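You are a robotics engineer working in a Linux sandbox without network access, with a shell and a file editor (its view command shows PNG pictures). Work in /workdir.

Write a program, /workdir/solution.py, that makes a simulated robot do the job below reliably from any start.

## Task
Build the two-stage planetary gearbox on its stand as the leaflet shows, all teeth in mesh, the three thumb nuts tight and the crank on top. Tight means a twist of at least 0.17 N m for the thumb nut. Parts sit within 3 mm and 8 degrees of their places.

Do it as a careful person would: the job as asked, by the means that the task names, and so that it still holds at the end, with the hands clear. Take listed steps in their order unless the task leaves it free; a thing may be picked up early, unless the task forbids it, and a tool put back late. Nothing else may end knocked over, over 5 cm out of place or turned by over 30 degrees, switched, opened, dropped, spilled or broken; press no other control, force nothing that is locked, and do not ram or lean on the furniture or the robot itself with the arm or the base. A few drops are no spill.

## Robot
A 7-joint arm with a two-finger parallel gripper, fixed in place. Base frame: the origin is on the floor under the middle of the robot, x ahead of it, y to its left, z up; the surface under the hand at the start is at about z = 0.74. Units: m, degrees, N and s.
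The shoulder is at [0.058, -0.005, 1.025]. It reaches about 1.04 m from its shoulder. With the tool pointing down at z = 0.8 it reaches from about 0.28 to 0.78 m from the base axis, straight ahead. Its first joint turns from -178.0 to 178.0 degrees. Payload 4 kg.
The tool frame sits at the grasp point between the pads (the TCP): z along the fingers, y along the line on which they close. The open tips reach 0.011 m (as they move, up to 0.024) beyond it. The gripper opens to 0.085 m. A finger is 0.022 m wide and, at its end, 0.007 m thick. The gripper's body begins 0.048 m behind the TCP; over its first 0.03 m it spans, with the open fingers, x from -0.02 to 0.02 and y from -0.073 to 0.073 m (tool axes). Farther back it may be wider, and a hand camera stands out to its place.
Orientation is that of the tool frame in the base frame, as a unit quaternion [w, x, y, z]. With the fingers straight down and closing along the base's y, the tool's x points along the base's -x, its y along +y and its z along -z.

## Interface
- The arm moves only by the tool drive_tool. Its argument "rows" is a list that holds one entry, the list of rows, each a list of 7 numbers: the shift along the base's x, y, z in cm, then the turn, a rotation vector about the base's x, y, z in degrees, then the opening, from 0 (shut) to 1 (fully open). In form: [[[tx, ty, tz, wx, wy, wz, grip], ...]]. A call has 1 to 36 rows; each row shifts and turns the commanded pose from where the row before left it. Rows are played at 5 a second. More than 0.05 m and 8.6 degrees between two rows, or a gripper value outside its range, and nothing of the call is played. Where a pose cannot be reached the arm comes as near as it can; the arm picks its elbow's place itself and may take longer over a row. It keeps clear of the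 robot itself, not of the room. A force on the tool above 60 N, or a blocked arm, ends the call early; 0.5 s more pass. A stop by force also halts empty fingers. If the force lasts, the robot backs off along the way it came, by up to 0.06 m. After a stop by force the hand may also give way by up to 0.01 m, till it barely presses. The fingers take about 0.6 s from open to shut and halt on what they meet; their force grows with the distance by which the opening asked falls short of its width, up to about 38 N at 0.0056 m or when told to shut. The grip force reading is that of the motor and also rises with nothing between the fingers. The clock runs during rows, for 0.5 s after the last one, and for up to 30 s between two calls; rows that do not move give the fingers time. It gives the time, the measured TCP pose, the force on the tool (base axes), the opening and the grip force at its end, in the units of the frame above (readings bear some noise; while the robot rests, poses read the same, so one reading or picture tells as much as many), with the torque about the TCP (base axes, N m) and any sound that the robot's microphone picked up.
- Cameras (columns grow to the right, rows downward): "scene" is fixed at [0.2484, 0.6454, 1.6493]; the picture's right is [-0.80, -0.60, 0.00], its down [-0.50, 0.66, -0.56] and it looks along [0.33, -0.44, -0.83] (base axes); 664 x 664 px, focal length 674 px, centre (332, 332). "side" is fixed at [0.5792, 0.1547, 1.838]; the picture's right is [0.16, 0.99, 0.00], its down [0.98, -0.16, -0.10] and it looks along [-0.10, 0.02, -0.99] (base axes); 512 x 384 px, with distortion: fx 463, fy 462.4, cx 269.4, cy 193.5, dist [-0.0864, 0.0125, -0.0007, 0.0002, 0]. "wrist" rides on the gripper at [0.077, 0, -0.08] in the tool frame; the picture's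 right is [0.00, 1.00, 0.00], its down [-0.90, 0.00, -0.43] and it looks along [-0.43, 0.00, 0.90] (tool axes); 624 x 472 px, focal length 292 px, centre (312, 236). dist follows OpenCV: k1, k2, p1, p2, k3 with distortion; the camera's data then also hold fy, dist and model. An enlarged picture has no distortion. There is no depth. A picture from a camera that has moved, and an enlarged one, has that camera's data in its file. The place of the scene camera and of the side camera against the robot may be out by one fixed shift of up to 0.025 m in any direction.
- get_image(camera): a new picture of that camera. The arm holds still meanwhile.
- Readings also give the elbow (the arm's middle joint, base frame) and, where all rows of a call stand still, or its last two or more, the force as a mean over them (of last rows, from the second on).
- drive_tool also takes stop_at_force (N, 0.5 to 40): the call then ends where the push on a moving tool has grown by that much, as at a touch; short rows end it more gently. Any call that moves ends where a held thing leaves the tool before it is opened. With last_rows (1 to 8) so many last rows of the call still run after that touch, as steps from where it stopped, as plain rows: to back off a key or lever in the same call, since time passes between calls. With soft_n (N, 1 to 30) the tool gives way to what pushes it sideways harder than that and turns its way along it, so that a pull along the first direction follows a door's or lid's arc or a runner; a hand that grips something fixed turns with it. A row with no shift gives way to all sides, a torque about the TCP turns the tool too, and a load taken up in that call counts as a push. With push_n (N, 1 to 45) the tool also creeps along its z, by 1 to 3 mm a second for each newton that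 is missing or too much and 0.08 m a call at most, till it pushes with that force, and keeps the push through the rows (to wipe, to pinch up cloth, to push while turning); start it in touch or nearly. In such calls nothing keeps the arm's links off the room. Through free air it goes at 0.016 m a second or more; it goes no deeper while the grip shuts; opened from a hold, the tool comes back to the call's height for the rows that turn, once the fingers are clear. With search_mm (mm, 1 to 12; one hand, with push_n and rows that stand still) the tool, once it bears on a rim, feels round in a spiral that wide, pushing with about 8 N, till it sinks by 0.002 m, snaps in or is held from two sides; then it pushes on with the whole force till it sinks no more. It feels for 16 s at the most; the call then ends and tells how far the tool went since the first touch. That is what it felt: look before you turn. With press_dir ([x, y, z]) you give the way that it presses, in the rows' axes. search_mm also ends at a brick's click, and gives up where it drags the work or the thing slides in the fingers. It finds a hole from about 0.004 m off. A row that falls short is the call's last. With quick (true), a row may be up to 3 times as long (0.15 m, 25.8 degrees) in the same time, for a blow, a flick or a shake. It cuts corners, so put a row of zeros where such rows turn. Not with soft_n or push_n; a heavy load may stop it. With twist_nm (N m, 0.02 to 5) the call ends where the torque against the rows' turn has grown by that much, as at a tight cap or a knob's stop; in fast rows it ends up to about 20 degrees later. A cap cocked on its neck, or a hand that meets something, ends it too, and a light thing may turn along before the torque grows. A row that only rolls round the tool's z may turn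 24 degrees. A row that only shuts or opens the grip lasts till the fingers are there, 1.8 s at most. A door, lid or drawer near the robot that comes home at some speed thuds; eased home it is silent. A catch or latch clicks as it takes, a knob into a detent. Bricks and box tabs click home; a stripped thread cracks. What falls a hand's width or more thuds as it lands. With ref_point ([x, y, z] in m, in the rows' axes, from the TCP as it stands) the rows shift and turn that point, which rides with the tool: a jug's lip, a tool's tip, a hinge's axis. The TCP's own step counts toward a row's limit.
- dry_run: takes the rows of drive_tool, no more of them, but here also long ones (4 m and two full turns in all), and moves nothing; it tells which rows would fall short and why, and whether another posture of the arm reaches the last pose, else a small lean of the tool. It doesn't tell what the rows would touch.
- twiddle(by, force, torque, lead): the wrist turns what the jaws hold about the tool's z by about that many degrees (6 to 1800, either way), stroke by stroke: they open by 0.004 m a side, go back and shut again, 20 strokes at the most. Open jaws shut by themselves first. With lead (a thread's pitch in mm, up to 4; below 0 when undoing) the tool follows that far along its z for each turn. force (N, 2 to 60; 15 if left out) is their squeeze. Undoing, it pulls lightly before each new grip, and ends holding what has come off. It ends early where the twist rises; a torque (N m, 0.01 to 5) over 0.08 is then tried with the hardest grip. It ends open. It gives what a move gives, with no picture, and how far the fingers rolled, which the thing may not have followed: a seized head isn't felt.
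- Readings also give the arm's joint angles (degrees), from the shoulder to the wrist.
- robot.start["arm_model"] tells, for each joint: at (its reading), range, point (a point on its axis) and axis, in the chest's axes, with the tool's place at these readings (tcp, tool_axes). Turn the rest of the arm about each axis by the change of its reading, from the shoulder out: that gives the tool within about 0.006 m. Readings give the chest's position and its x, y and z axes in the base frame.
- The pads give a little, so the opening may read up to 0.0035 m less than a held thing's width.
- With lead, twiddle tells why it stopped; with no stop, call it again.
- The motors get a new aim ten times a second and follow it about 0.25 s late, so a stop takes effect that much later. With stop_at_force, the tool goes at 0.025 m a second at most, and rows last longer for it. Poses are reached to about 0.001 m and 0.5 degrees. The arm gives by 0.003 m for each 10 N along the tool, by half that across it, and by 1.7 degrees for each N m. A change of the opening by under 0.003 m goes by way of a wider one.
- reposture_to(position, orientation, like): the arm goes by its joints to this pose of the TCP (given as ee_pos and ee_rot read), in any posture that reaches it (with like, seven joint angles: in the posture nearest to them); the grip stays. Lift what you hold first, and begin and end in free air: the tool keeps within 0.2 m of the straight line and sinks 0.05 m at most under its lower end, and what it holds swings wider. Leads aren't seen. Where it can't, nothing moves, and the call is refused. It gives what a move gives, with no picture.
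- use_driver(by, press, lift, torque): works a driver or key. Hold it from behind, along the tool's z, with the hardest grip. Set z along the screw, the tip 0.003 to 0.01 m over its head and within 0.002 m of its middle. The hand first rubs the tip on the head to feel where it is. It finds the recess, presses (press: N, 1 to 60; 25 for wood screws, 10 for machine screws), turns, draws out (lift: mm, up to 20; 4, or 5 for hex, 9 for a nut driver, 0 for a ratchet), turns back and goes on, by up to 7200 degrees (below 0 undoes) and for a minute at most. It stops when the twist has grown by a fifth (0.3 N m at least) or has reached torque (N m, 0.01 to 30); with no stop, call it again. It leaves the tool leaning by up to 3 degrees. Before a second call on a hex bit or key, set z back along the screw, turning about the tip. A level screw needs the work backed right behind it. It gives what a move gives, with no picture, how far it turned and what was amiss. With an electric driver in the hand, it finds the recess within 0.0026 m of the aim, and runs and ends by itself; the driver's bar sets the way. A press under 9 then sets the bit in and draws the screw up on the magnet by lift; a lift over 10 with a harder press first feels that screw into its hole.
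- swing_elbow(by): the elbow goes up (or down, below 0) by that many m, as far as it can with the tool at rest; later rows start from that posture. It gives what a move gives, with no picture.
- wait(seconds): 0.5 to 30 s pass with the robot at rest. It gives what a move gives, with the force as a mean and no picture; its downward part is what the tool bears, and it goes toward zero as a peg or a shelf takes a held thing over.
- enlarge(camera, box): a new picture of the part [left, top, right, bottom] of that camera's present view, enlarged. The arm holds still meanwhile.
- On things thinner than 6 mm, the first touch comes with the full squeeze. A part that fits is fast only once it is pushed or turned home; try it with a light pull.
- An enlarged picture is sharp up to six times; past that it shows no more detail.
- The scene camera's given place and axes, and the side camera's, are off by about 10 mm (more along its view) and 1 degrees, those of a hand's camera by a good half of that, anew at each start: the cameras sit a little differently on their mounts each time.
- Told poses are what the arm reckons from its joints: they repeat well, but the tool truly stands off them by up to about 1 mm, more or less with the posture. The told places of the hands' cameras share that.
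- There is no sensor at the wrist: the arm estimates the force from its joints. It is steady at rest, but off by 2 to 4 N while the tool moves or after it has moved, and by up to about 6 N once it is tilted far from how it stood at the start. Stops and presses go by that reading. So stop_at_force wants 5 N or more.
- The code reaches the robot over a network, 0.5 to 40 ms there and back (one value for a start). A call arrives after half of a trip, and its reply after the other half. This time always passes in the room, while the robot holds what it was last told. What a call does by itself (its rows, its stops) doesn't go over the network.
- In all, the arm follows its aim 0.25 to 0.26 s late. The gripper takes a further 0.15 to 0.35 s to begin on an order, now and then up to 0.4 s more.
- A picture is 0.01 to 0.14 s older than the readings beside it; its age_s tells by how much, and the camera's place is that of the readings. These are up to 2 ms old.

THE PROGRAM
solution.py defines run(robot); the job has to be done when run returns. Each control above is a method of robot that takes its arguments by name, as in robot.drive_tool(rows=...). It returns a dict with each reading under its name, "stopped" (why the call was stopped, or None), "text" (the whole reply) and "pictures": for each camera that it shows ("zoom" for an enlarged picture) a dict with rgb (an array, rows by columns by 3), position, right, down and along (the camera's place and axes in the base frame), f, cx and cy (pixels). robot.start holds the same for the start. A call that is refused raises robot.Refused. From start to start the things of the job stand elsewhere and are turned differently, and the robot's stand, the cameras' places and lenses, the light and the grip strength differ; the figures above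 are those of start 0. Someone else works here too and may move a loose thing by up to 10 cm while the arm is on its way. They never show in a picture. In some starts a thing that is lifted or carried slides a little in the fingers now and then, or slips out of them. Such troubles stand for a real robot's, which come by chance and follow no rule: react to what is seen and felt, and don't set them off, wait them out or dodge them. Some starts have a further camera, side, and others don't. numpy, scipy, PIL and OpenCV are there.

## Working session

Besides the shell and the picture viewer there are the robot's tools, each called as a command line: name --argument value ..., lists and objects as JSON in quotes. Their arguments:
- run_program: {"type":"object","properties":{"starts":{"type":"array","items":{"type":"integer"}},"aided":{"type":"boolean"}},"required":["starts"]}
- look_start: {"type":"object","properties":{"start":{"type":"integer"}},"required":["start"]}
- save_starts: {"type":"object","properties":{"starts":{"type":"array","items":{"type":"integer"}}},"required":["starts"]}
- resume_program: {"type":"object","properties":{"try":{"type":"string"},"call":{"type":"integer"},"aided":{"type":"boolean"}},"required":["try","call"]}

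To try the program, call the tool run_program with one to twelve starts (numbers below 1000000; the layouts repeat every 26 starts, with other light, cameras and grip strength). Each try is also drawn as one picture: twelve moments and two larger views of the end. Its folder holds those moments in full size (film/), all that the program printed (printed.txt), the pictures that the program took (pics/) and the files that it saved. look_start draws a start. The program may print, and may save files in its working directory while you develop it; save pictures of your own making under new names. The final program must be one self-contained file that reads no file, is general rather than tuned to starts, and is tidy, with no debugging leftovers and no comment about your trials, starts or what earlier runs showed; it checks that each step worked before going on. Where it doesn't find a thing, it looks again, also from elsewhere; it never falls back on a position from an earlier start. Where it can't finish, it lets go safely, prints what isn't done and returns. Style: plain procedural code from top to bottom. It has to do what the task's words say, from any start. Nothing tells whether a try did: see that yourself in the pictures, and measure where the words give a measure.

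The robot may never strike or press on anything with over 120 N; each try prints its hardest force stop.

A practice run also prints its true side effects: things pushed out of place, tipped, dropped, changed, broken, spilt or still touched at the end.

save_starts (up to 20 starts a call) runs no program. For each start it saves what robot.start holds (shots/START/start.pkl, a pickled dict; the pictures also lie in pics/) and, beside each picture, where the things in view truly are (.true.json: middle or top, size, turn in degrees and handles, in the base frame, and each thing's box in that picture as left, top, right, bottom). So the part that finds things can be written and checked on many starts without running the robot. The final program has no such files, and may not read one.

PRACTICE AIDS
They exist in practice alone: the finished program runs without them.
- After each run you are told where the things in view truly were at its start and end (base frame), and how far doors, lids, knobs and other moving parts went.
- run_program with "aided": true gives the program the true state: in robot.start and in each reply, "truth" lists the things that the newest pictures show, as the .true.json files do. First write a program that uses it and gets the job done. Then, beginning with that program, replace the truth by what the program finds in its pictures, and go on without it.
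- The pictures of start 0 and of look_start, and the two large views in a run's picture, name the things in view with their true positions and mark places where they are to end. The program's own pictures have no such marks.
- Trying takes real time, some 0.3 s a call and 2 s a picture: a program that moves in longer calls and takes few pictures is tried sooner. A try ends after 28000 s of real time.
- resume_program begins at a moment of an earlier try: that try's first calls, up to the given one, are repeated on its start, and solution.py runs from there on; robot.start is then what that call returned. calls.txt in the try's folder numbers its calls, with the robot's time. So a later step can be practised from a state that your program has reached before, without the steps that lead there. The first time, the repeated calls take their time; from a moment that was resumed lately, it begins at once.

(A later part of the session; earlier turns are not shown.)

```bash
cd /workdir && cat src/c_motion.py
```

```text
# ---------------------------------------------------------------- the arm

def call(control, **arguments):
    try:
        reply = getattr(arm["robot"], control)(**arguments)
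    except arm["robot"].Refused as refusal:
        print("The robot refused", control, "-", refusal)
        return {"stopped": "refused"}
    dev_call(control, arguments, reply)  # DEV
    if "ee_pos" in reply:
        arm["reading"] = reply
    return reply


def hand():
    w, x, y, z = arm["reading"]["ee_rot"]
    return np.array(arm["reading"]["ee_pos"]) * 1000, Rotation.from_quat([x, y, z, w]).as_matrix() @ TOOL_TO_HAND


def width():
    return arm["reading"]["width"] * 1000


def in_hand():
    """The held part, if any, as a list of things with their present pose."""
    return [dict(arm["held"], pose=chain(hand(), arm["held"]["pose"]))] if arm["held"] else []


def finger_tip(gap):
    """How far the finger tips reach past the TCP: they swing on links as they open."""
    return 57.5 * np.sqrt(1 - ((gap / 2 - 5.5) / 57.5) ** 2) - 33.3


def pad_corners(gap):
    """The corners of the finger tips, in the hand frame."""
    return np.array([(x, y * (gap / 2 + 7), -finger_tip(gap)) for x in (-11, 11) for y in (-1, 1)])


def start_arm(robot):
    start = robot.start
    arm.update(robot=robot, reading=start, opening=1.0, mount=pose(), held=None)
    joints = np.array(start["arm_model"]["point"]) * 1000
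    arm["shoulder"] = np.array(start["chest position"]) * 1000 + [joints[0, 0], joints[0, 1], joints[1, 2]]
    arm["links"] = np.linalg.norm([joints[3] - joints[1], joints[5] - joints[3],
                                   np.array(start["arm_model"]["tcp"]) * 1000 - joints[5]], axis=1)
    arm["aim"] = hand()
    arm["lens"] = make_view(start["pictures"]["wrist"])
    arm["camera"] = chain(inverse(hand()), arm["lens"]["pose"])


def wrist_offset(where):
    return where[0] + arm["links"][2] * where[1][:, 2] - arm["shoulder"]


def roll(where):
    """About the angle of the last joint: 0 with the camera on the side away from the robot."""
    return wrap(heading(where[1]) - bearing(wrist_offset(where)))


def highest_elbow(where):
    upper, fore, _ = arm["links"]
    distance, line = np.linalg.norm(wrist_offset(where)), unit(wrist_offset(where))
    along = min(upper, (distance ** 2 + upper ** 2 - fore ** 2) / (2 * distance))
    return arm["shoulder"] + along * line + np.sqrt(upper ** 2 - along ** 2) * unit(UP - line[2] * line)


def in_reach(where, spare=12.0, most_roll=180.0):
    """Whether the arm gets to a pose with its elbow up and its wrist bent the usual way."""
    wrist = wrist_offset(where)
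    if not 280 < np.linalg.norm(wrist) < arm["links"][:2].sum() - spare or np.hypot(*wrist[:2]) < 215:
        return False
    forearm = unit(arm["shoulder"] + wrist - highest_elbow(where))
    bend = np.cross(where[1][:, 2], forearm)
    return bool(forearm @ where[1][:, 2] < np.cos(np.radians(72)) and bend @ unit(np.cross(UP, wrist)) > 0.08
                and abs(bearing((bend @ where[1])[[1, 0]])) <= most_roll)


def usable(where, spare=12.0):
    return in_reach(where, spare, 160) and abs(roll(where)) < 155


def blend(a, b, shares, roll_a=None):
    """Poses between a and b, turning the way round that the last joint allows."""
    turn_a = bearing(wrist_offset(a)) + (roll(a) if roll_a is None else roll_a)
    turn_b = bearing(wrist_offset(b)) + roll(b)
    lean_a, lean_b = lean(a[1]), lean(b[1])
    return [(a[0] + s * (b[0] - a[0]),
             rotation(lean_a + s * (lean_b - lean_a)) @ rot_z(turn_a + s * (turn_b - turn_a))) for s in shares]


def present_roll():
    joint = arm["reading"]["joint angles"][6]
    return joint + wrap(roll(hand()) - joint)


def play(track, **options):
    """Takes the hand through the poses, five a second; tells why it didn't get there, if it didn't."""
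    for first in range(0, len(track), 36):
        poses = [arm["aim"]] + track[first:first + 36]
        rows = [[float(v) for v in (*(b[0] - a[0]) / 10, *turn_between(a[1], b[1]), arm["opening"])]
                for a, b in zip(poses, poses[1:])]
        stopped = call("drive_tool", rows=[rows], **options)["stopped"]
        # The hand rests a little off its aim; part of that lasts, and part is chance.
        off = np.r_[hand()[0] - poses[-1][0], turn_between(poses[-1][1], hand()[1])]
        arm["aim"] = nudged(poses[-1], off * (1 if stopped else 0.4))
        if stopped or np.linalg.norm(off) > 6:
            return stopped or "fell short"
    return None


def move(target, stride=40.0, rest=1, swing=7.5, **options):
    """Moves the hand in a straight line, easing in and out; stride and swing limit each step."""
    track = blend(arm["aim"], target, np.linspace(0, 1, 9), present_roll())
    turn = sum(np.linalg.norm(turn_between(a[1], b[1])) for a, b in zip(track, track[1:]))
    count = int(max(np.linalg.norm(target[0] - arm["aim"][0]) / stride, turn / swing)) + 1
    shares = np.r_[np.arange(count) + 0.5, count] / count if count > 1 else [1]
    return play(blend(arm["aim"], target, shares, present_roll()) + [target] * rest, **options)


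def slide(shift, stride=12.0, **options):
    """Shifts the hand without turning it."""
    count = int(np.linalg.norm(shift) / stride) + 1
    return play([shifted(arm["aim"], share * shift) for share in np.r_[np.arange(count) + 0.5, count] / count], **options)


def set_fingers(gap):
    arm["opening"] = float(np.clip(gap / 85, 0, 1))
    play([arm["aim"]] * 3)


def camera_at(where):
    return dict(arm["lens"], pose=chain(where, arm["camera"], arm["mount"]))


def finger_depths(view, gap):
    """For each pixel, the depth from which on the fingers hide things."""
    depths = np.full(view["rgb"].shape[:2], np.inf, np.float32)
    view = seen_from(hand(), view)
    tip = -finger_tip(gap)
    for x, inner, outer, low, high in ((11.5, 0, 7.5, -0.5, 38), (8, 6, 14, 6, 40), (14, 0, 36, 36, 60),
                                       (20, -4, 62, 56, 75)):
        for side in (-1, 1):
            for level in np.arange(low, high, 4.0):
                box = np.array([(a, side * (gap / 2 + b), tip + c)
                                for a in (-x, x) for b in (inner, outer) for c in (level, min(high, level + 4))])
                depth = ((box - view["pose"][0]) @ view["pose"][1][:, 2]).min()
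                outline = cv2.convexHull(np.int32(np.clip(project(view, box), -9999, 9999)))
                cv2.fillConvexPoly(depths, outline, float(depth))
    return depths


def look(point=None, size=None):
    """A picture of the hand camera: all of it, or the part about size wide around a point."""
    if point is None:
        picture = call("get_image", camera="wrist")["pictures"]["wrist"]
    else:
        camera = camera_at(hand())
        full = np.array(camera["rgb"].shape[1::-1])
        depth = (point - camera["pose"][0]) @ camera["pose"][1][:, 2]
        half = full / 2 * np.clip(size * camera["f"] / depth / full[1], 1 / 6, 1)
        middle = np.clip(project(camera, point), half, full - half)
        box = [int(round(v)) for v in (*(middle - half), *(middle + half))]
        picture = call("enlarge", camera="wrist", box=box)["pictures"]["zoom"]
    view = make_view(picture)
    view["told"] = view["pose"]
    view["pose"] = chain(view["told"], arm["mount"])
    view["fingers"] = finger_depths(view, width())
    dev_view(view, picture)  # DEV
    return view


# ---------------------------------------------------------------- keeping clear

def hand_spheres(gap):
    """Spheres (x, y, z, radius) that cover the fingers, the cameras and the wrist."""
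    tip, half = -finger_tip(gap), gap / 2
    finger = [(x, half + 3.5, tip + h, 3.8) for x in (-7.5, -2.5, 2.5, 7.5) for h in (3.5, 9)]
    finger += [(x, half + 6.5, tip + h, 7) for x in (-5, 5) for h in (16, 26)]
    finger += [(x, half + 9, tip + 40, 11) for x in (-5, 5)]
    finger += [(0, half + 22, tip + 53, 14), (0, 48, 50, 19), (0, 53, 68, 21), (60, 28, 165, 30)]
    middle = [(0, 0, 75, 30), (0, 0, 110, 45), (83, 0, 93, 31), (-60, 0, 130, 35),
              (0, 0, 170, 48), (0, 0, 240, 48), (0, 0, 310, 55)]
    return np.array(finger + [(x, -y, z, r) for x, y, z, r in finger] + middle, float)


def obstacles(skip=None):
    """A search tree of points on the stand, the leaflet, the parts and the back of the table."""
    things = [p for p in cell["loose"] + cell["built"] if p is not skip]
    clouds = [apply(p["pose"], models[p["kind"]]["cloud"]) for p in things]
    clouds.append(apply(cell["stand"], models["stand"]["cloud"]))
    slant, across = (g.ravel() for g in np.meshgrid(np.linspace(0, 1, 40), np.linspace(-212, 212, 55)))
    clouds.append(apply(cell["leaflet"], np.c_[150 * slant, across, 262 * slant]))
    depths = [apply(inverse(cell["stand"]), p["pose"][0])[0] for p in cell["loose"]]
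    back = max([235.0] + [d + 45 for d in depths])
    x, y, h = (g.ravel() for g in np.meshgrid([0, 25, 50], np.arange(-700, 500, 15), np.linspace(0, 1, 9)))
    clouds.append(apply(cell["stand"], np.c_[back + x, y, TABLE + h * np.where(y < -500, 250, 110)]))
    return cKDTree(np.concatenate(clouds))


def clearance(tree, poses, gap, load=None):
    """The least room that the hand, and a part held in it, have at any of the poses."""
    spheres = hand_spheres(gap)
    if load is not None:
        points = apply(load["pose"], models[load["kind"]]["cloud"])
        points = points[::max(1, len(points) // 120)]
        spheres = np.r_[spheres, np.c_[points, np.full(len(points), 2.0)]]
    centres = np.array([apply(p, spheres[:, :3]) for p in poses])
    room = np.minimum(tree.query(centres, distance_upper_bound=110)[0], 110) - spheres[:, 3]
    above_table = centres[..., 2] - spheres[:, 3] - table_level()
    return float(min(room.min(), above_table[:, spheres[:, 3] > 10].min()))


def table_level():
    return cell["stand"][0][2] + TABLE


def detours(start, goal, size):
    """Ways that carry a part that would roll away over less of the other things than the straight one does."""
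    edges = [apply(p["pose"], models[p["kind"]]["points"]) for p in cell["loose"] + fixed_things()]
    below = cKDTree(np.concatenate(edges)[:, :2])

    def cost(a, b):
        over = below.query(np.linspace(a[:2], b[:2], 60))[0] < size
        return np.linalg.norm(b - a) * (0.12 + over.mean())

    raised, top = (np.r_[end[0][:2], max(start[0][2], goal[0][2])] for end in (start, goal))
    vias = [top + distance * rot_z(angle)[:, 0] for distance in (50, 100, 170) for angle in range(0, 360, 20)]
    vias = [via for via in vias if apply(inverse(cell["stand"]), via)[0] < 85]
    costs = [cost(start[0], via) + cost(via, goal[0]) for via in vias]
    log("   detours", cost(start[0], goal[0]), np.sort(costs)[:8])  # DEV
    for index in np.argsort(costs)[:10]:
        if costs[index] < cost(start[0], goal[0]) - 12:
            yield [(vias[index], goal[1]), goal]
            yield [(raised, start[1]), (vias[index], goal[1]), goal]


def routes(start, goal):
    """Ways from start to goal, from the nearly straight ones to those higher up and farther from the leaflet."""
    if arm["held"] and arm["held"]["kind"] in ("spacer", "nut"):
        yield from detours(start, goal, models[arm["held"]["kind"]]["span"])
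    yield [goal]
    for rise in (0, 40, 80, 130):
        level = max(start[0][2], goal[0][2]) + rise
        for limit in (np.inf, 20, -70):
            for first, last in ((0, 1), (0, 0.6), (0.4, 1), (0.3, 0.7)):
                vias = []
                for share, R in ((first, start[1]), (last, goal[1])):
                    point = apply(inverse(cell["stand"]), start[0] + share * (goal[0] - start[0]))
                    point = apply(cell["stand"], [min(point[0], limit), point[1], point[2]])
                    vias.append((np.array([point[0], point[1], level]), R))
                yield vias + [goal]


def resume_posture():
    """Takes the arm high above the work, and there back to its usual posture."""
    direction = bearing(cell["stand"][0] - arm["shoulder"])
    home = chain(pose(*arm["shoulder"][:2], table_level() + 400, direction), pose(380))
    slide(max(0, table_level() + 220 - hand()[0][2]) * UP, 30)
    move((home[0], rot_z(heading(hand()[1]))), 30)
    x, y, z, w = Rotation.from_matrix(turned(home, present_roll() / 2)[1] @ TOOL_TO_HAND).as_quat()
    log("POSTURE from", arm["reading"]["joint angles"], hand()[0])  # DEV
    if hand()[0][2] > table_level() + 330:
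        call("reposture_to", position=[float(v) for v in home[0] / 1000], orientation=[float(v) for v in (w, x, y, z)],
             like=[direction, 10, 0, 85, 0, 85, present_roll() / 2])
        arm["aim"] = hand()
    log("POSTURE to", arm["reading"]["joint angles"], hand()[0])  # DEV


def travel(goal):
    """Takes the hand to a pose in free air, with the elbow up; tells why it didn't get there, if it didn't."""
    joints = arm["reading"]["joint angles"]
    if abs(joints[0]) > 150 or joints[1] < -15 or joints[5] < -5:
        resume_posture()
    elif arm["reading"]["elbow"][2] * 1000 < highest_elbow(hand())[2] - 80:
        log("ELBOW from", joints, arm["reading"]["elbow"], highest_elbow(hand()))  # DEV
        call("swing_elbow", by=0.3)
        log("ELBOW to", arm["reading"]["joint angles"], arm["reading"]["elbow"], hand()[0] - arm["aim"][0])  # DEV
    stopped = follow_route(goal)
    if stopped and "reach" in stopped:
        resume_posture()
        stopped = follow_route(goal)
    return stopped


def follow_route(goal):
    """Takes the hand to a pose by the first route with room enough."""
    tree, start = obstacles(), hand()
    gap, load = max(width(), 85 * arm["opening"]), arm["held"]
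    wanted = min(18, clearance(tree, [start, goal], gap, load) - 1)
    best = (-np.inf, [goal])
    for route in routes(start, goal):
        track, first_roll = [], present_roll()
        for a, b in zip([start] + route, route):
            count = int(np.linalg.norm(b[0] - a[0]) / 15 + abs(roll(b) - first_roll) / 10) + 2
            track += blend(a, b, np.linspace(0, 1, count)[1:], first_roll)
            first_roll = roll(b)
        room = clearance(tree, track, gap, load)
        if not all(in_reach(p, 4) for p in track[2:]):
            room = min(room, wanted) - 15
        if room > best[0]:
            best = (room, route)
        if room >= wanted:
            break
    log("travel", len(best[1]), "room", round(best[0], 1), "wanted", round(wanted, 1))  # DEV
    for where in best[1]:
        here = hand()
        if where is goal or np.linalg.norm(where[0] - here[0]) + np.linalg.norm(turn_between(here[1], where[1])) > 3:
            stopped = move(where, 30 if load else 45, rest=1 if where is goal else 0)
            if stopped:
                return stopped
    return None


def aim_camera(point, distance, yaw, tilt, slant=10.0):
    """The hand pose that has the point on the camera ray which runs at slant to the fingers."""
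    R = pose(yaw=yaw, pitch=-tilt)[1]
    ray = rotation([0, slant, 0]) @ -UP
    return point - R @ (arm["camera"][0] + distance * ray), R


def viewpoint(point, distance, yaw=None, tilts=(0, 10, 20, 30, 40, 50), slant=10.0):
    """A free hand pose from which the camera sees the point, as near to the given yaw as may be."""
    yaw = heading(hand()[1]) if yaw is None else yaw
    tree = obstacles()
    options = []
    for rank, tilt in enumerate(tilts):
        for turn in np.arange(-180, 180, 20):
            where = aim_camera(point, distance, yaw + turn, tilt, slant)
            if usable(where):
                options.append((25 * rank + abs(turn) / 2, len(options), where))
    for _, _, where in sorted(options):
        if clearance(tree, [where], width(), arm["held"]) > 20:
            return where
    return None
```

```bash
cd /workdir && cat src/d_find.py src/e_stray.py
```

```text
# ---------------------------------------------------------------- finding the stand

def find_disc(view, level):
    """Where a picture shows the stand's solid blue disc, or None."""
    grid = np.stack(np.meshgrid(np.arange(-200, 1000, 2.0), np.arange(-900, 900, 2.0), [level]), axis=-1)[:, :, 0]
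    pixels = project(view, grid)
    red, green, blue = np.moveaxis(sample(view["rgb"], pixels), 2, 0)
    mask = (blue > 1.4 * red + 10) & (blue > 1.3 * green) & in_picture(view, pixels)
    radius = 2 * np.hypot(*np.mgrid[-25:26, -25:26])
    kernel = 1.0 * (radius < 38) - ((radius > 43) & (radius < 50))
    score = cv2.filter2D(np.float32(mask), -1, kernel / (radius < 38).sum())
    return grid[np.unravel_index(score.argmax(), score.shape)] if score.max() > 0.62 else None


def stand_sightings(level):
    """Rough places of the stand: from the first pictures, then from looks around the table."""
    for name in ("scene", "wrist", "side"):
        if name in arm["robot"].start["pictures"]:
            yield find_disc(make_view(arm["robot"].start["pictures"][name]), level)
    for direction in (0, 40, -40):
        move(chain(pose(yaw=direction), pose(450, 0, level + 320, pitch=-20)), rest=2)
        yield find_disc(look(), level)


def find_stand():
    """Sets a first pose of the stand, from a picture taken above it."""
    level, side = 740 - TABLE, np.sign(present_roll())
    for place in (place for place in stand_sightings(level) if place is not None):
        outward = bearing(place - arm["shoulder"])
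        for turn, slant in ((70, 10), (110, 25), (-90, 20)):
            move(aim_camera(place, 340, outward + side * turn, 0, slant), rest=2)
            view = look(place, 290)
            # Glare may wash the disc's colour out, but not the stand's edges.
            disc = find_disc(view, level)
            guess = pose(*(place if disc is None else disc), outward)
            score, where = locate(view, "stand", guess, 48, 60, slack=(9, 9, 9, 0.5, 0.5, 9), rise=15)
            dev_fit("stand", view, "stand", where, score)  # DEV
            if score > 0.55:
                cell["stand"] = pose(*where[0], heading(where[1]))
                cell["leaflet"] = chain(cell["stand"], pose(115, -20, TABLE))
                return True
    return False


def calibrate():
    """Looks at the stand from many sides, to find both its pose and how the camera sits on the hand."""
    first = cell["stand"]
    outward = bearing(first[0] - arm["shoulder"])
    side = np.sign(present_roll())
    views, matches, found = [], [], np.zeros(10)

    def solved(x):
        return nudged(pose(), x[:6]), nudged(first, np.r_[x[6:9], 0, 0, x[9]])

    def mounted(view, x):
        return dict(view, pose=chain(view["told"], solved(x)[0]))

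    def errors(x):
        return np.concatenate([edge_errors(mounted(v, x), solved(x)[1], m) for v, m in zip(views, matches)])

    def solve(x):
        weights = np.concatenate([m["weights"] for m in matches]) * 0.05
        for scale in (30, 5, 1):
            x = robust_fit(errors, weights, x, [6] * 3 + [0.7] * 3 + [20] * 3 + [3], scale)
        arm["mount"], cell["stand"] = solved(x)
        return x

    for turn, tilt, distance in ((140, 0, 240), (80, -25, 240), (70, 25, 250), (0, 0, 230), (0, 30, 260),
                                 (-70, 25, 250), (-80, -25, 240), (-140, 0, 240)):
        target = cell["stand"][0] + 15 * UP
        where = viewpoint(target, distance, outward + side * turn, (tilt, tilt / 2, 0), 14)
        if where is None or travel(where):
            continue
        view = look(target, 185)
        doubt = 14 if len(views) < 4 else 5
        score, seen = locate(view, "stand", cell["stand"], doubt, 1, slack=(9, 9, 9, 1, 1, 3), rise=doubt / 2)
        dev_fit("cal", view, "stand", seen, score)  # DEV
        if score > 0.6:
            views.append(view)
            matches.append(match_edges(view, "stand", seen, 1.5))
            found = solve(found)
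    log("calibration", found, "median", np.median(np.abs(errors(found))), cell["stand"][0], heading(cell["stand"][1]))  # DEV
    return len(views) >= 5 and np.median(np.abs(errors(found))) < 1.0


def find_leaflet():
    """Finds where the leaflet stands, for the hand to keep clear of it."""
    guess = chain(cell["stand"], pose(122, -25, TABLE))
    for turn in (0, 40, -40):
        where = viewpoint(guess[0], 400, heading(guess[1]) + turn, (30, 20, 40))
        if where is not None and not travel(where):
            view = look()
            score, seen = locate(view, "leaflet", guess, 48, 5, slack=(9, 9, 1, 0.2, 2, 3))
            dev_fit("leaflet", view, "leaflet", seen, score)  # DEV
            if score > 0.5:
                cell["leaflet"] = seen
                return


# ---------------------------------------------------------------- finding the parts

NEEDED = {"carrier": 2, "ring": 2, "planet": 6, "sun": 2, "spacer": 3, "nut": 3, "crank": 1}
COLOUR = {"carrier": "white", "ring": "blue", "planet": "red", "sun": "yellow", "spacer": "dark",
          "nut": "yellow", "crank": "orange"}
# The radii between which an upright part shows its colour, and the least share that it fills there.
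PATCHES = {"blue": (46, 57, 0.4), "orange": (0, 36, 0.15), "red": (0, 15, 0.3), "yellow": (0, 13, 0.3),
           "white": (8, 30, 0.15), "dark": (0, 8, 0.33)}


def on_plate(points):
    x, y, _ = np.moveaxis(apply(inverse(cell["stand"]), points), -1, 0)
    return (np.abs(x - 1) < 91) & (np.abs(y) < 105)


def on_table(points):
    x, y, _ = np.moveaxis(apply(inverse(cell["stand"]), points), -1, 0)
    return (np.abs(x) < 330) & (np.abs(y) < 600)


def ground_level(point):
    return cell["stand"][0][2] - 4.7 if on_plate(point) else table_level()


def body(thing):
    return apply(thing["pose"], models[thing["kind"]]["cloud"])


def fixed_things():
    return cell["built"] + [{"kind": "stand", "pose": cell["stand"]}]


def forget(part):
    cell["loose"] = [p for p in cell["loose"] if p is not part]


def count(kind):
    return sum(p["kind"] == kind for p in cell["loose"] + cell["built"] + in_hand())


def cover(view, clouds, margin):
    """The pixels that clouds of points cover, with a margin in mm."""
    mask = np.zeros(view["rgb"].shape[:2], np.uint8)
    for points in clouds:
        radius = int(np.ceil((margin + 1) * pixels_per_mm(view, points.mean(axis=0))))
        for pixel in np.clip(project(view, points), -9999, 9999):
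            cv2.circle(mask, (int(pixel[0]), int(pixel[1])), radius, 1, -1)
    return mask


def taken_up(view, clouds):
    """The pixels that show the fingers, the leaflet or the given clouds."""
    mask = np.float32(np.isfinite(view["fingers"]) | cover(view, clouds, 1.5))
    card = apply(cell["leaflet"], [(150 * h, y, 262 * h) for h in (0, 0.3, 1) for y in (-212, 212)])
    card = card[(card - view["pose"][0]) @ view["pose"][1][:, 2] > 20]
    if len(card) > 2:
        cv2.fillConvexPoly(mask, cv2.convexHull(np.int32(np.clip(project(view, card), -9999, 9999))), 1.0)
    return mask


def colour_masks(rgb, scale):
    """Where each colour shows in a picture with scale pixels to the mm, in which the table is plain grey."""
    def disc(size):
        return cv2.getStructuringElement(cv2.MORPH_ELLIPSE, (int(size * scale / 2) * 2 + 1,) * 2)

    hue, saturation, value = np.moveaxis(cv2.cvtColor(np.float32(rgb), cv2.COLOR_RGB2HSV), -1, 0)
    hue, coloured = wrap(hue), (saturation > 0.3) & (value > 0.2)
    plain = cv2.dilate(np.uint8(coloured & (value > 0.3)), disc(7)) == 0
    return {"blue": coloured & (np.abs(hue + 130) < 25) & (saturation > 0.42),
            "red": coloured & (np.abs(hue + 3) < 13), "orange": coloured & (np.abs(hue - 17) < 8),
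            "yellow": coloured & (np.abs(hue - 47) < 20),
            "white": ~coloured & (value > 1.17 * cv2.morphologyEx(value, cv2.MORPH_OPEN, disc(31))),
            "dark": plain & (value < 0.68 * np.minimum(1.1, cv2.morphologyEx(value, cv2.MORPH_CLOSE, disc(31))))}


def colour_maps(view):
    """A map of the table in steps of 1 mm, and for each colour where the picture shows it unexplained."""
    corners = back_project(view, np.array([[0, 0], [624, 0], [0, 472], [624, 472]]), table_level())
    corners = np.clip(corners[:, :2], view["pose"][0][:2] - 400, view["pose"][0][:2] + 400)
    x, y = (np.arange(low, high) for low, high in zip(corners.min(axis=0), corners.max(axis=0)))
    grid = np.stack(np.meshgrid(x, y, [table_level() + 9]), axis=-1)[:, :, 0]
    grid[on_plate(grid), 2] = cell["stand"][0][2] + 4
    pixels = project(view, grid)
    shown = in_picture(view, pixels) & on_table(grid)
    shown &= sample(taken_up(view, map(body, cell["loose"] + cell["built"] + in_hand())), pixels) < 0.5
    rgb, table = sample(view["rgb"], pixels), shown & ~on_plate(grid)
    if table.sum() > 20000 or "grey" not in cell:
        cell["grey"] = np.median(rgb[table], axis=0)
    return grid, {colour: np.float32(mask & shown) for colour, mask in colour_masks(rgb / cell["grey"], 1).items()}


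def well_seen(view, part, others=()):
    return in_sight(view, body(part), others).mean() > 0.9


def spot_parts(view):
    """The upright parts that a picture shows beside the known ones."""
    grid, maps = colour_maps(view)
    pixels, found = project(view, grid), []
    for colour, (inner, outer, share) in PATCHES.items():
        radius = np.hypot(*np.mgrid[-outer - 12:outer + 13, -outer - 12:outer + 13])
        inside, outside = (radius >= inner) & (radius <= outer), np.abs(radius - outer - 9) < 3
        kernel = np.float32(inside / inside.sum() - (colour in ("white", "dark")) * outside / outside.sum())
        for _ in range(10):
            filled = cv2.filter2D(maps[colour], -1, kernel, borderType=cv2.BORDER_CONSTANT)
            filled = cv2.GaussianBlur(filled, (0, 0), 2)
            if filled.max() < share:
                break
            place = grid[np.unravel_index(filled.argmax(), filled.shape)]
            maps[colour][np.linalg.norm(grid - place, axis=-1) < outer + 4] = 0
            if on_plate(place):
                continue
            guess = pose(place[0], place[1], table_level())
            fits = [(*locate(view, kind, guess, 16 if outer > 20 else 8, 180), kind)
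                    for kind in COLOUR if COLOUR[kind] == colour]
            # A sun's hub passes for a nut, and many a dark spot nearly passes for a spacer.
            score, where, kind = next((fit for fit in fits if fit[0] > 0.5), fits[0])
            dev_fit("spot", view, kind, where, score, quiet=True)  # DEV
            part = {"kind": kind, "pose": pose(*where[0][:2], table_level(), heading(where[1]))}
            if score > (0.82 if kind == "spacer" else 0.66) and well_seen(view, part):
                found.append(part)
                taken = sample(cover(view, [body(part)], 2), pixels) > 0
                for mask in maps.values():
                    mask[taken] = 0
    return found


def note_parts(view):
    """Brings the list of loose parts up to date with a picture."""
    for part in cell["loose"]:
        if well_seen(view, part, fixed_things() + in_hand()):
            if refine([view], part["kind"], part["pose"], (3, 3, 1, 0.2, 0.2, 5), 3)[0] < 0.45:
                log("GONE", part["kind"], part["pose"][0])  # DEV
                forget(part)
    for part in spot_parts(view):
        cell["loose"] = [p for p in cell["loose"] if np.linalg.norm(p["pose"][0] - part["pose"][0]) > 12] + [part]


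def look_over(point, turn=0.0):
    """Notes the upright parts around a point of the table; gives the picture, or None."""
    where = viewpoint(point, 330, heading(cell["stand"][1]) + turn, (10, 20, 30, 40, 50), 12)
    if where is None or travel(where):
        return None
    view = look(point, 290)
    note_parts(view)
    return view


def survey_points():
    """Points all over the table, in three rounds, each with a turn of the camera."""
    rounds = ((0, ((20, -170), (110, -350), (-120, -340), (-120, -110), (-120, 110), (-120, 330), (110, 330), (20, 170))),
              (70, ((160, 250), (0, 430), (-90, 220), (-150, 0), (0, 0), (-90, -220), (0, -470), (160, -260))),
              (-70, ((170, -450), (0, -280), (-180, -480), (-200, -200), (-200, 200), (-180, 450), (0, 280), (170, 450))))
    return [(apply(cell["stand"], [x, y, TABLE]), turn) for turn, points in rounds for x, y in points]


def survey():
    """Looks over the table, and again from elsewhere, until all parts are found."""
    for point, turn in survey_points():
        if any(count(kind) < needed for kind, needed in NEEDED.items()):
            look_over(point, turn)


# ---------------------------------------------------------------- finding a part that has fallen

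# The angles by which a part may be tipped over when it lies on level ground.
RESTS = {"planet": (0, 90, 135, 180), "sun": (0, 90, 120, 180), "spacer": (0, 90), "nut": (0, 90, 180),
         "carrier": (0, 90, 180), "ring": (0,), "crank": (0,)}


def stain(view, kind):
    """Where a picture shows a kind's colour, and where a known thing of that colour is in the way."""
    colour, scale = COLOUR[kind], pixels_per_mm(view, back_project(view, [312, 236], table_level()))
    small = cv2.resize(view["rgb"], None, fx=min(1, 1.5 / scale), fy=min(1, 1.5 / scale), interpolation=cv2.INTER_AREA)
    mask = cv2.resize(np.float32(colour_masks(small / cell["grey"], min(scale, 1.5))[colour]), view["rgb"].shape[1::-1])
    clouds = [body(p) for p in cell["loose"] + cell["built"] if COLOUR[p["kind"]] == colour]
    x, y, z = models["stand"]["cloud"].T
    alike = {"blue": (z > -4) & (z < 9), "dark": (z > 9) | (np.abs(x) > 86) | (np.abs(y) > 101),
             "white": (z > 9) | (x < -65)}
    if colour in alike:
        clouds.append(apply(cell["stand"], models["stand"]["cloud"][alike[colour]]))
    taken = taken_up(view, clouds)
    return mask * (1 - taken), taken


def stain_places(view, kind):
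    """Points just above the ground behind the largest stains of a kind's colour."""
    mask, places = stain(view, kind)[0], []
    size = 0.4 * models[kind]["span"] * pixels_per_mm(view, back_project(view, [312, 236], table_level()))
    for _ in range(5):
        filled = cv2.GaussianBlur(mask, (0, 0), size, borderType=cv2.BORDER_CONSTANT)
        pixel = np.unravel_index(filled.argmax(), filled.shape)[::-1]
        place = back_project(view, pixel, cell["stand"][0][2] + 15)
        if not on_plate(place):
            place = back_project(view, pixel, table_level() + 10)
        if filled.max() > 0.12 and on_table(place):
            places.append(place)
        cv2.circle(mask, tuple(map(int, pixel)), int(4 * size), 0, -1)
    return places


def stain_middle(views, masks, kind, point):
    """The middle of the space near a point that all pictures show in the part's colour."""
    span = models[kind]["span"]
    across, heights = spread(span + 30, 3), np.arange(table_level(), table_level() + 115, 3)
    space = np.stack(np.meshgrid(point[0] + across, point[1] + across, heights), axis=-1)
    filled = np.float32(~buried(space, 0))
    for view, mask in zip(views, masks):
        filled *= sample(mask, project(view, space).reshape(len(across), -1, 2)).reshape(filled.shape)
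    middle = space[np.unravel_index(gaussian_filter(filled, span / 7, mode="constant").argmax(), filled.shape)]
    for reach in (2, 1.5, 1.2):
        weights = filled ** 2 * (np.linalg.norm(space - middle, axis=-1) < reach * span)
        middle = (space * weights[..., None]).sum(axis=(0, 1, 2)) / max(weights.sum(), 1e-30)
    return middle


def buried(points, depth):
    """Which points lie at least so deep in the table, the stand or a built part."""
    inside = points[..., 2] < table_level() - depth
    for thing in fixed_things():
        if np.linalg.norm(points.reshape(-1, 3)[0] - thing["pose"][0]) < 250:
            inside |= within(models[thing["kind"]], apply(inverse(thing["pose"]), points), depth)
    return inside


def attitudes(kind, tilts, step):
    """Orientations spread over all the ways in which a part may be tipped by these angles."""
    spins = [0] if kind == "spacer" else np.arange(0, {"sun": 30}.get(kind, SYMMETRY[kind]), step)
    return [rotation(rot_z(way)[:, 0] * tilt) @ rot_z(spin) for tilt in tilts for spin in spins
            for way in np.linspace(0, 360, max(1, round(24 * np.sin(np.radians(tilt)))), endpoint=False)]


def colour_fits(views, masks, kind, middles, turns):
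    """For many poses, how well the part would lie in its colour and clear of other things."""
    cloud = models[kind]["cloud"] - models[kind]["middle"]
    points = middles[:, None] + cloud[np.linspace(0, len(cloud) - 1, 90).astype(int)] @ turns.transpose(0, 2, 1)
    fills = [sample(mask, project(view, points)).mean(axis=1) for view, mask in zip(views, masks)]
    return np.mean(fills, axis=0) - 2 * buried(points, 2).mean(axis=1)


def coloured_poses(views, masks, kind, middle):
    """The poses about a middle that suit the part's colour best, each improved by trial."""
    model, chance = models[kind], np.random.default_rng(0)
    turns = np.array(attitudes(kind, range(0, 91 if kind in EITHER_WAY_UP else 181, 15), 7.5))
    middles = np.tile(middle, (len(turns), 1))
    fits = colour_fits(views, masks, kind, middles, turns)
    for size in np.geomspace(model["span"] / 7, 0.7, 40):
        trials = (middles + chance.normal(0, size, middles.shape),
                  rotation(chance.normal(0, min(2.5, 40 * size / model["span"]), middles.shape)) @ turns)
        new = colour_fits(views, masks, kind, *trials)
        better = new > fits
        middles[better], turns[better], fits[better] = trials[0][better], trials[1][better], new[better]
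        best = np.argsort(-fits)[:max(250, int(0.9 * len(fits)))]
        middles, turns, fits = middles[best], turns[best], fits[best]
    return [(p - R @ model["middle"], R) for p, R in zip(middles, turns)]


def lying_poses(kind, middle):
    """The poses in which a part may lie on level ground with its middle over a point."""
    model = models[kind]
    return [(np.r_[(middle - R @ model["middle"])[:2], ground_level(middle) - (model["cloud"] @ R[2]).min()], R)
            for R in attitudes(kind, RESTS[kind], min(7.5, 150 / model["span"]))]


def likeness(view, kind, place):
    """How well one picture suits a part that lies on level ground at about this place."""
    mask, cloud = cv2.GaussianBlur(stain(view, kind)[0], (0, 0), 1.5), models[kind]["cloud"][None]
    poses = rank_poses([view], kind, lying_poses(kind, place), shift_grid(1.5, 12, 12), 1.5, most=100)[:5]
    fits = [refine([view], kind, where, (9, 9, 3, 9, 9, 15), 3) for where in poses]
    return max(score * sample(mask, project(view, apply(where, cloud))).mean() for score, where in fits)


def fit_any_way(views, kind, point, seeds):
    """The score and the pose of a part that lies near a point in any way."""
    others, masks, fits = fixed_things(), [], []
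    for view in views:
        # What is hidden may or may not have the colour.
        mask, taken = stain(view, kind)
        hidden = np.maximum(taken, cover(view, map(body, cell["built"]), 0))
        masks.append(cv2.GaussianBlur(np.maximum(mask, 0.3 * hidden + 0.05), (0, 0), 1.2 * pixels_per_mm(view, point)))
    middle = stain_middle(views, masks, kind, point)
    guesses = list(seeds)
    for poses, shifts in ((lying_poses(kind, middle), shift_grid(1.5, 7.5, 7.5)),
                          (coloured_poses(views, masks, kind, middle), shift_grid(1.5, 3, 3, 3))):
        poses = rank_poses(views, kind, poses, shifts, 1.5, most=100)[:25]
        guesses += rank_poses(views, kind, poses, shift_grid(1, 2, 2, 2), 1, others)[:5]
    for where in guesses:
        for reach in (4, 2):
            score, where = refine(views, kind, where, (9, 9, 9, 15, 15, 15), reach, others)
        fill = colour_fits(views, masks, kind, apply(where, [models[kind]["middle"]]), where[1][None])[0]
        sunk = buried(apply(where, models[kind]["cloud"]), 2).mean()
        log("      option", score, fill, sunk, apply(inverse(cell["stand"]), where[0]), where[1][:, 2])  # DEV
        fits.append((score * min(1, 0.6 + fill) - 2 * sunk, where))
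    score, where = max(fits, key=lambda fit: fit[0])
    return score, hexagon_checked(views, where) if kind == "sun" else right_way_up(kind, where)


def right_way_up(kind, where):
    """The same pose with z upward, for a part that is the same either way up."""
    if kind in EITHER_WAY_UP and where[1][2, 2] < 0:
        return chain(where, (models[kind]["height"] * UP, rotation([180, 0, 0])))
    return where


def examine(kind, point, seeds, least=0.55):
    """Looks at a point from several sides, and notes the part that lies there; tells whether it found a new one."""
    views, outward, side = [], bearing(point - arm["shoulder"]), np.copysign(1, present_roll())
    for turn, tilts in ((100, (0, 10, 20, 35)), (0, (0, 10, 20, 35)), (0, (40, 50, 30)), (-100, (0, 10, 20, 35))):
        where = viewpoint(point, 240, outward + side * turn, tilts, 22)
        if where is not None and not travel(where):
            views.append(look(point, 2 * models[kind]["span"] + 90))
    if len(views) < 2:
        return False
    dev_examine(views, kind, point, seeds)  # DEV
    score, where = fit_any_way(views, kind, point, seeds)
    for view in views:  # DEV
        dev_fit("stray", view, kind, where, score, fixed_things(), silent=True)  # DEV
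    log("STRAY", kind, score, apply(inverse(cell["stand"]), where[0]), "tipped", tipped(where[1]))  # DEV
    known = [p["pose"][0] for p in cell["loose"] + cell["built"] if p["kind"] == kind]
    points = apply(where, models[kind]["cloud"])
    afloat = points[:, 2].min() > table_level() + 25 and not on_plate(points).any()
    if score < least or afloat or any(np.linalg.norm(place - where[0]) < 5 for place in known):
        return False
    if tipped(where[1]) < 4 and abs(where[0][2] - ground_level(where[0])) < 2:
        where = pose(*where[0][:2], ground_level(where[0]), heading(where[1]))
    cell["loose"].append({"kind": kind, "pose": where})
    return True


def sightings(kind, point, turn):
    """Looks over a point; gives the places where a part may lie, as (likeness, place, poses to try)."""
    known = list(cell["loose"])
    view = look_over(point, turn)
    places = [(likeness(view, kind, place), place, []) for place in stain_places(view, kind)] if view else []
    for part in cell["loose"]:
        if part["kind"] == kind and not any(part is other for other in known):
            places.append((1.0, body(part).mean(axis=0), [part["pose"]]))
            forget(part)
    log("   sightings", [(round(float(p[0]), 2), apply(inverse(cell["stand"]), p[1])[:2].round()) for p in places])  # DEV
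    return places


def search(kind, near, seeds):
    """Looks for a part that has fallen or been moved: first near a point, then all over the table."""
    arm["opening"] = 1.0
    wanted, tried = min(count(kind) + 1, NEEDED[kind]), []
    # On its pin or inside the gearbox, a part may be there without showing much of its colour.
    places = [(0.45, seed[0], []) for seed in seeds[:1]] + [(0.4 if seeds else 0.2, cell["stand"][0] + 15 * UP, [])]
    near = np.array([near[0], near[1], ground_level(near)])
    # After each look, the likely places are examined, and so many of the doubtful ones.
    looks = [(near, 0, 2), (near, 100, 3)] + [(point, turn, 0) for point, turn in survey_points()] + [(near, -100, 15)]
    for point, turn, doubtful in looks if count(kind) < wanted else looks[:2]:
        places = sorted(places + sightings(kind, point, turn), key=lambda entry: -entry[0])
        while places and (places[0][0] > 0.5 or doubtful > 0):
            _, place, poses = places.pop(0)
            if sum(np.linalg.norm(place - p) < 25 for p in tried) < 2:
                tried.append(place)
                doubtful -= 1
                poses += [seed for seed in seeds if np.linalg.norm(seed[0] - place) < 70]
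                if examine(kind, place, poses) and count(kind) >= wanted:
                    return True
    return False
```

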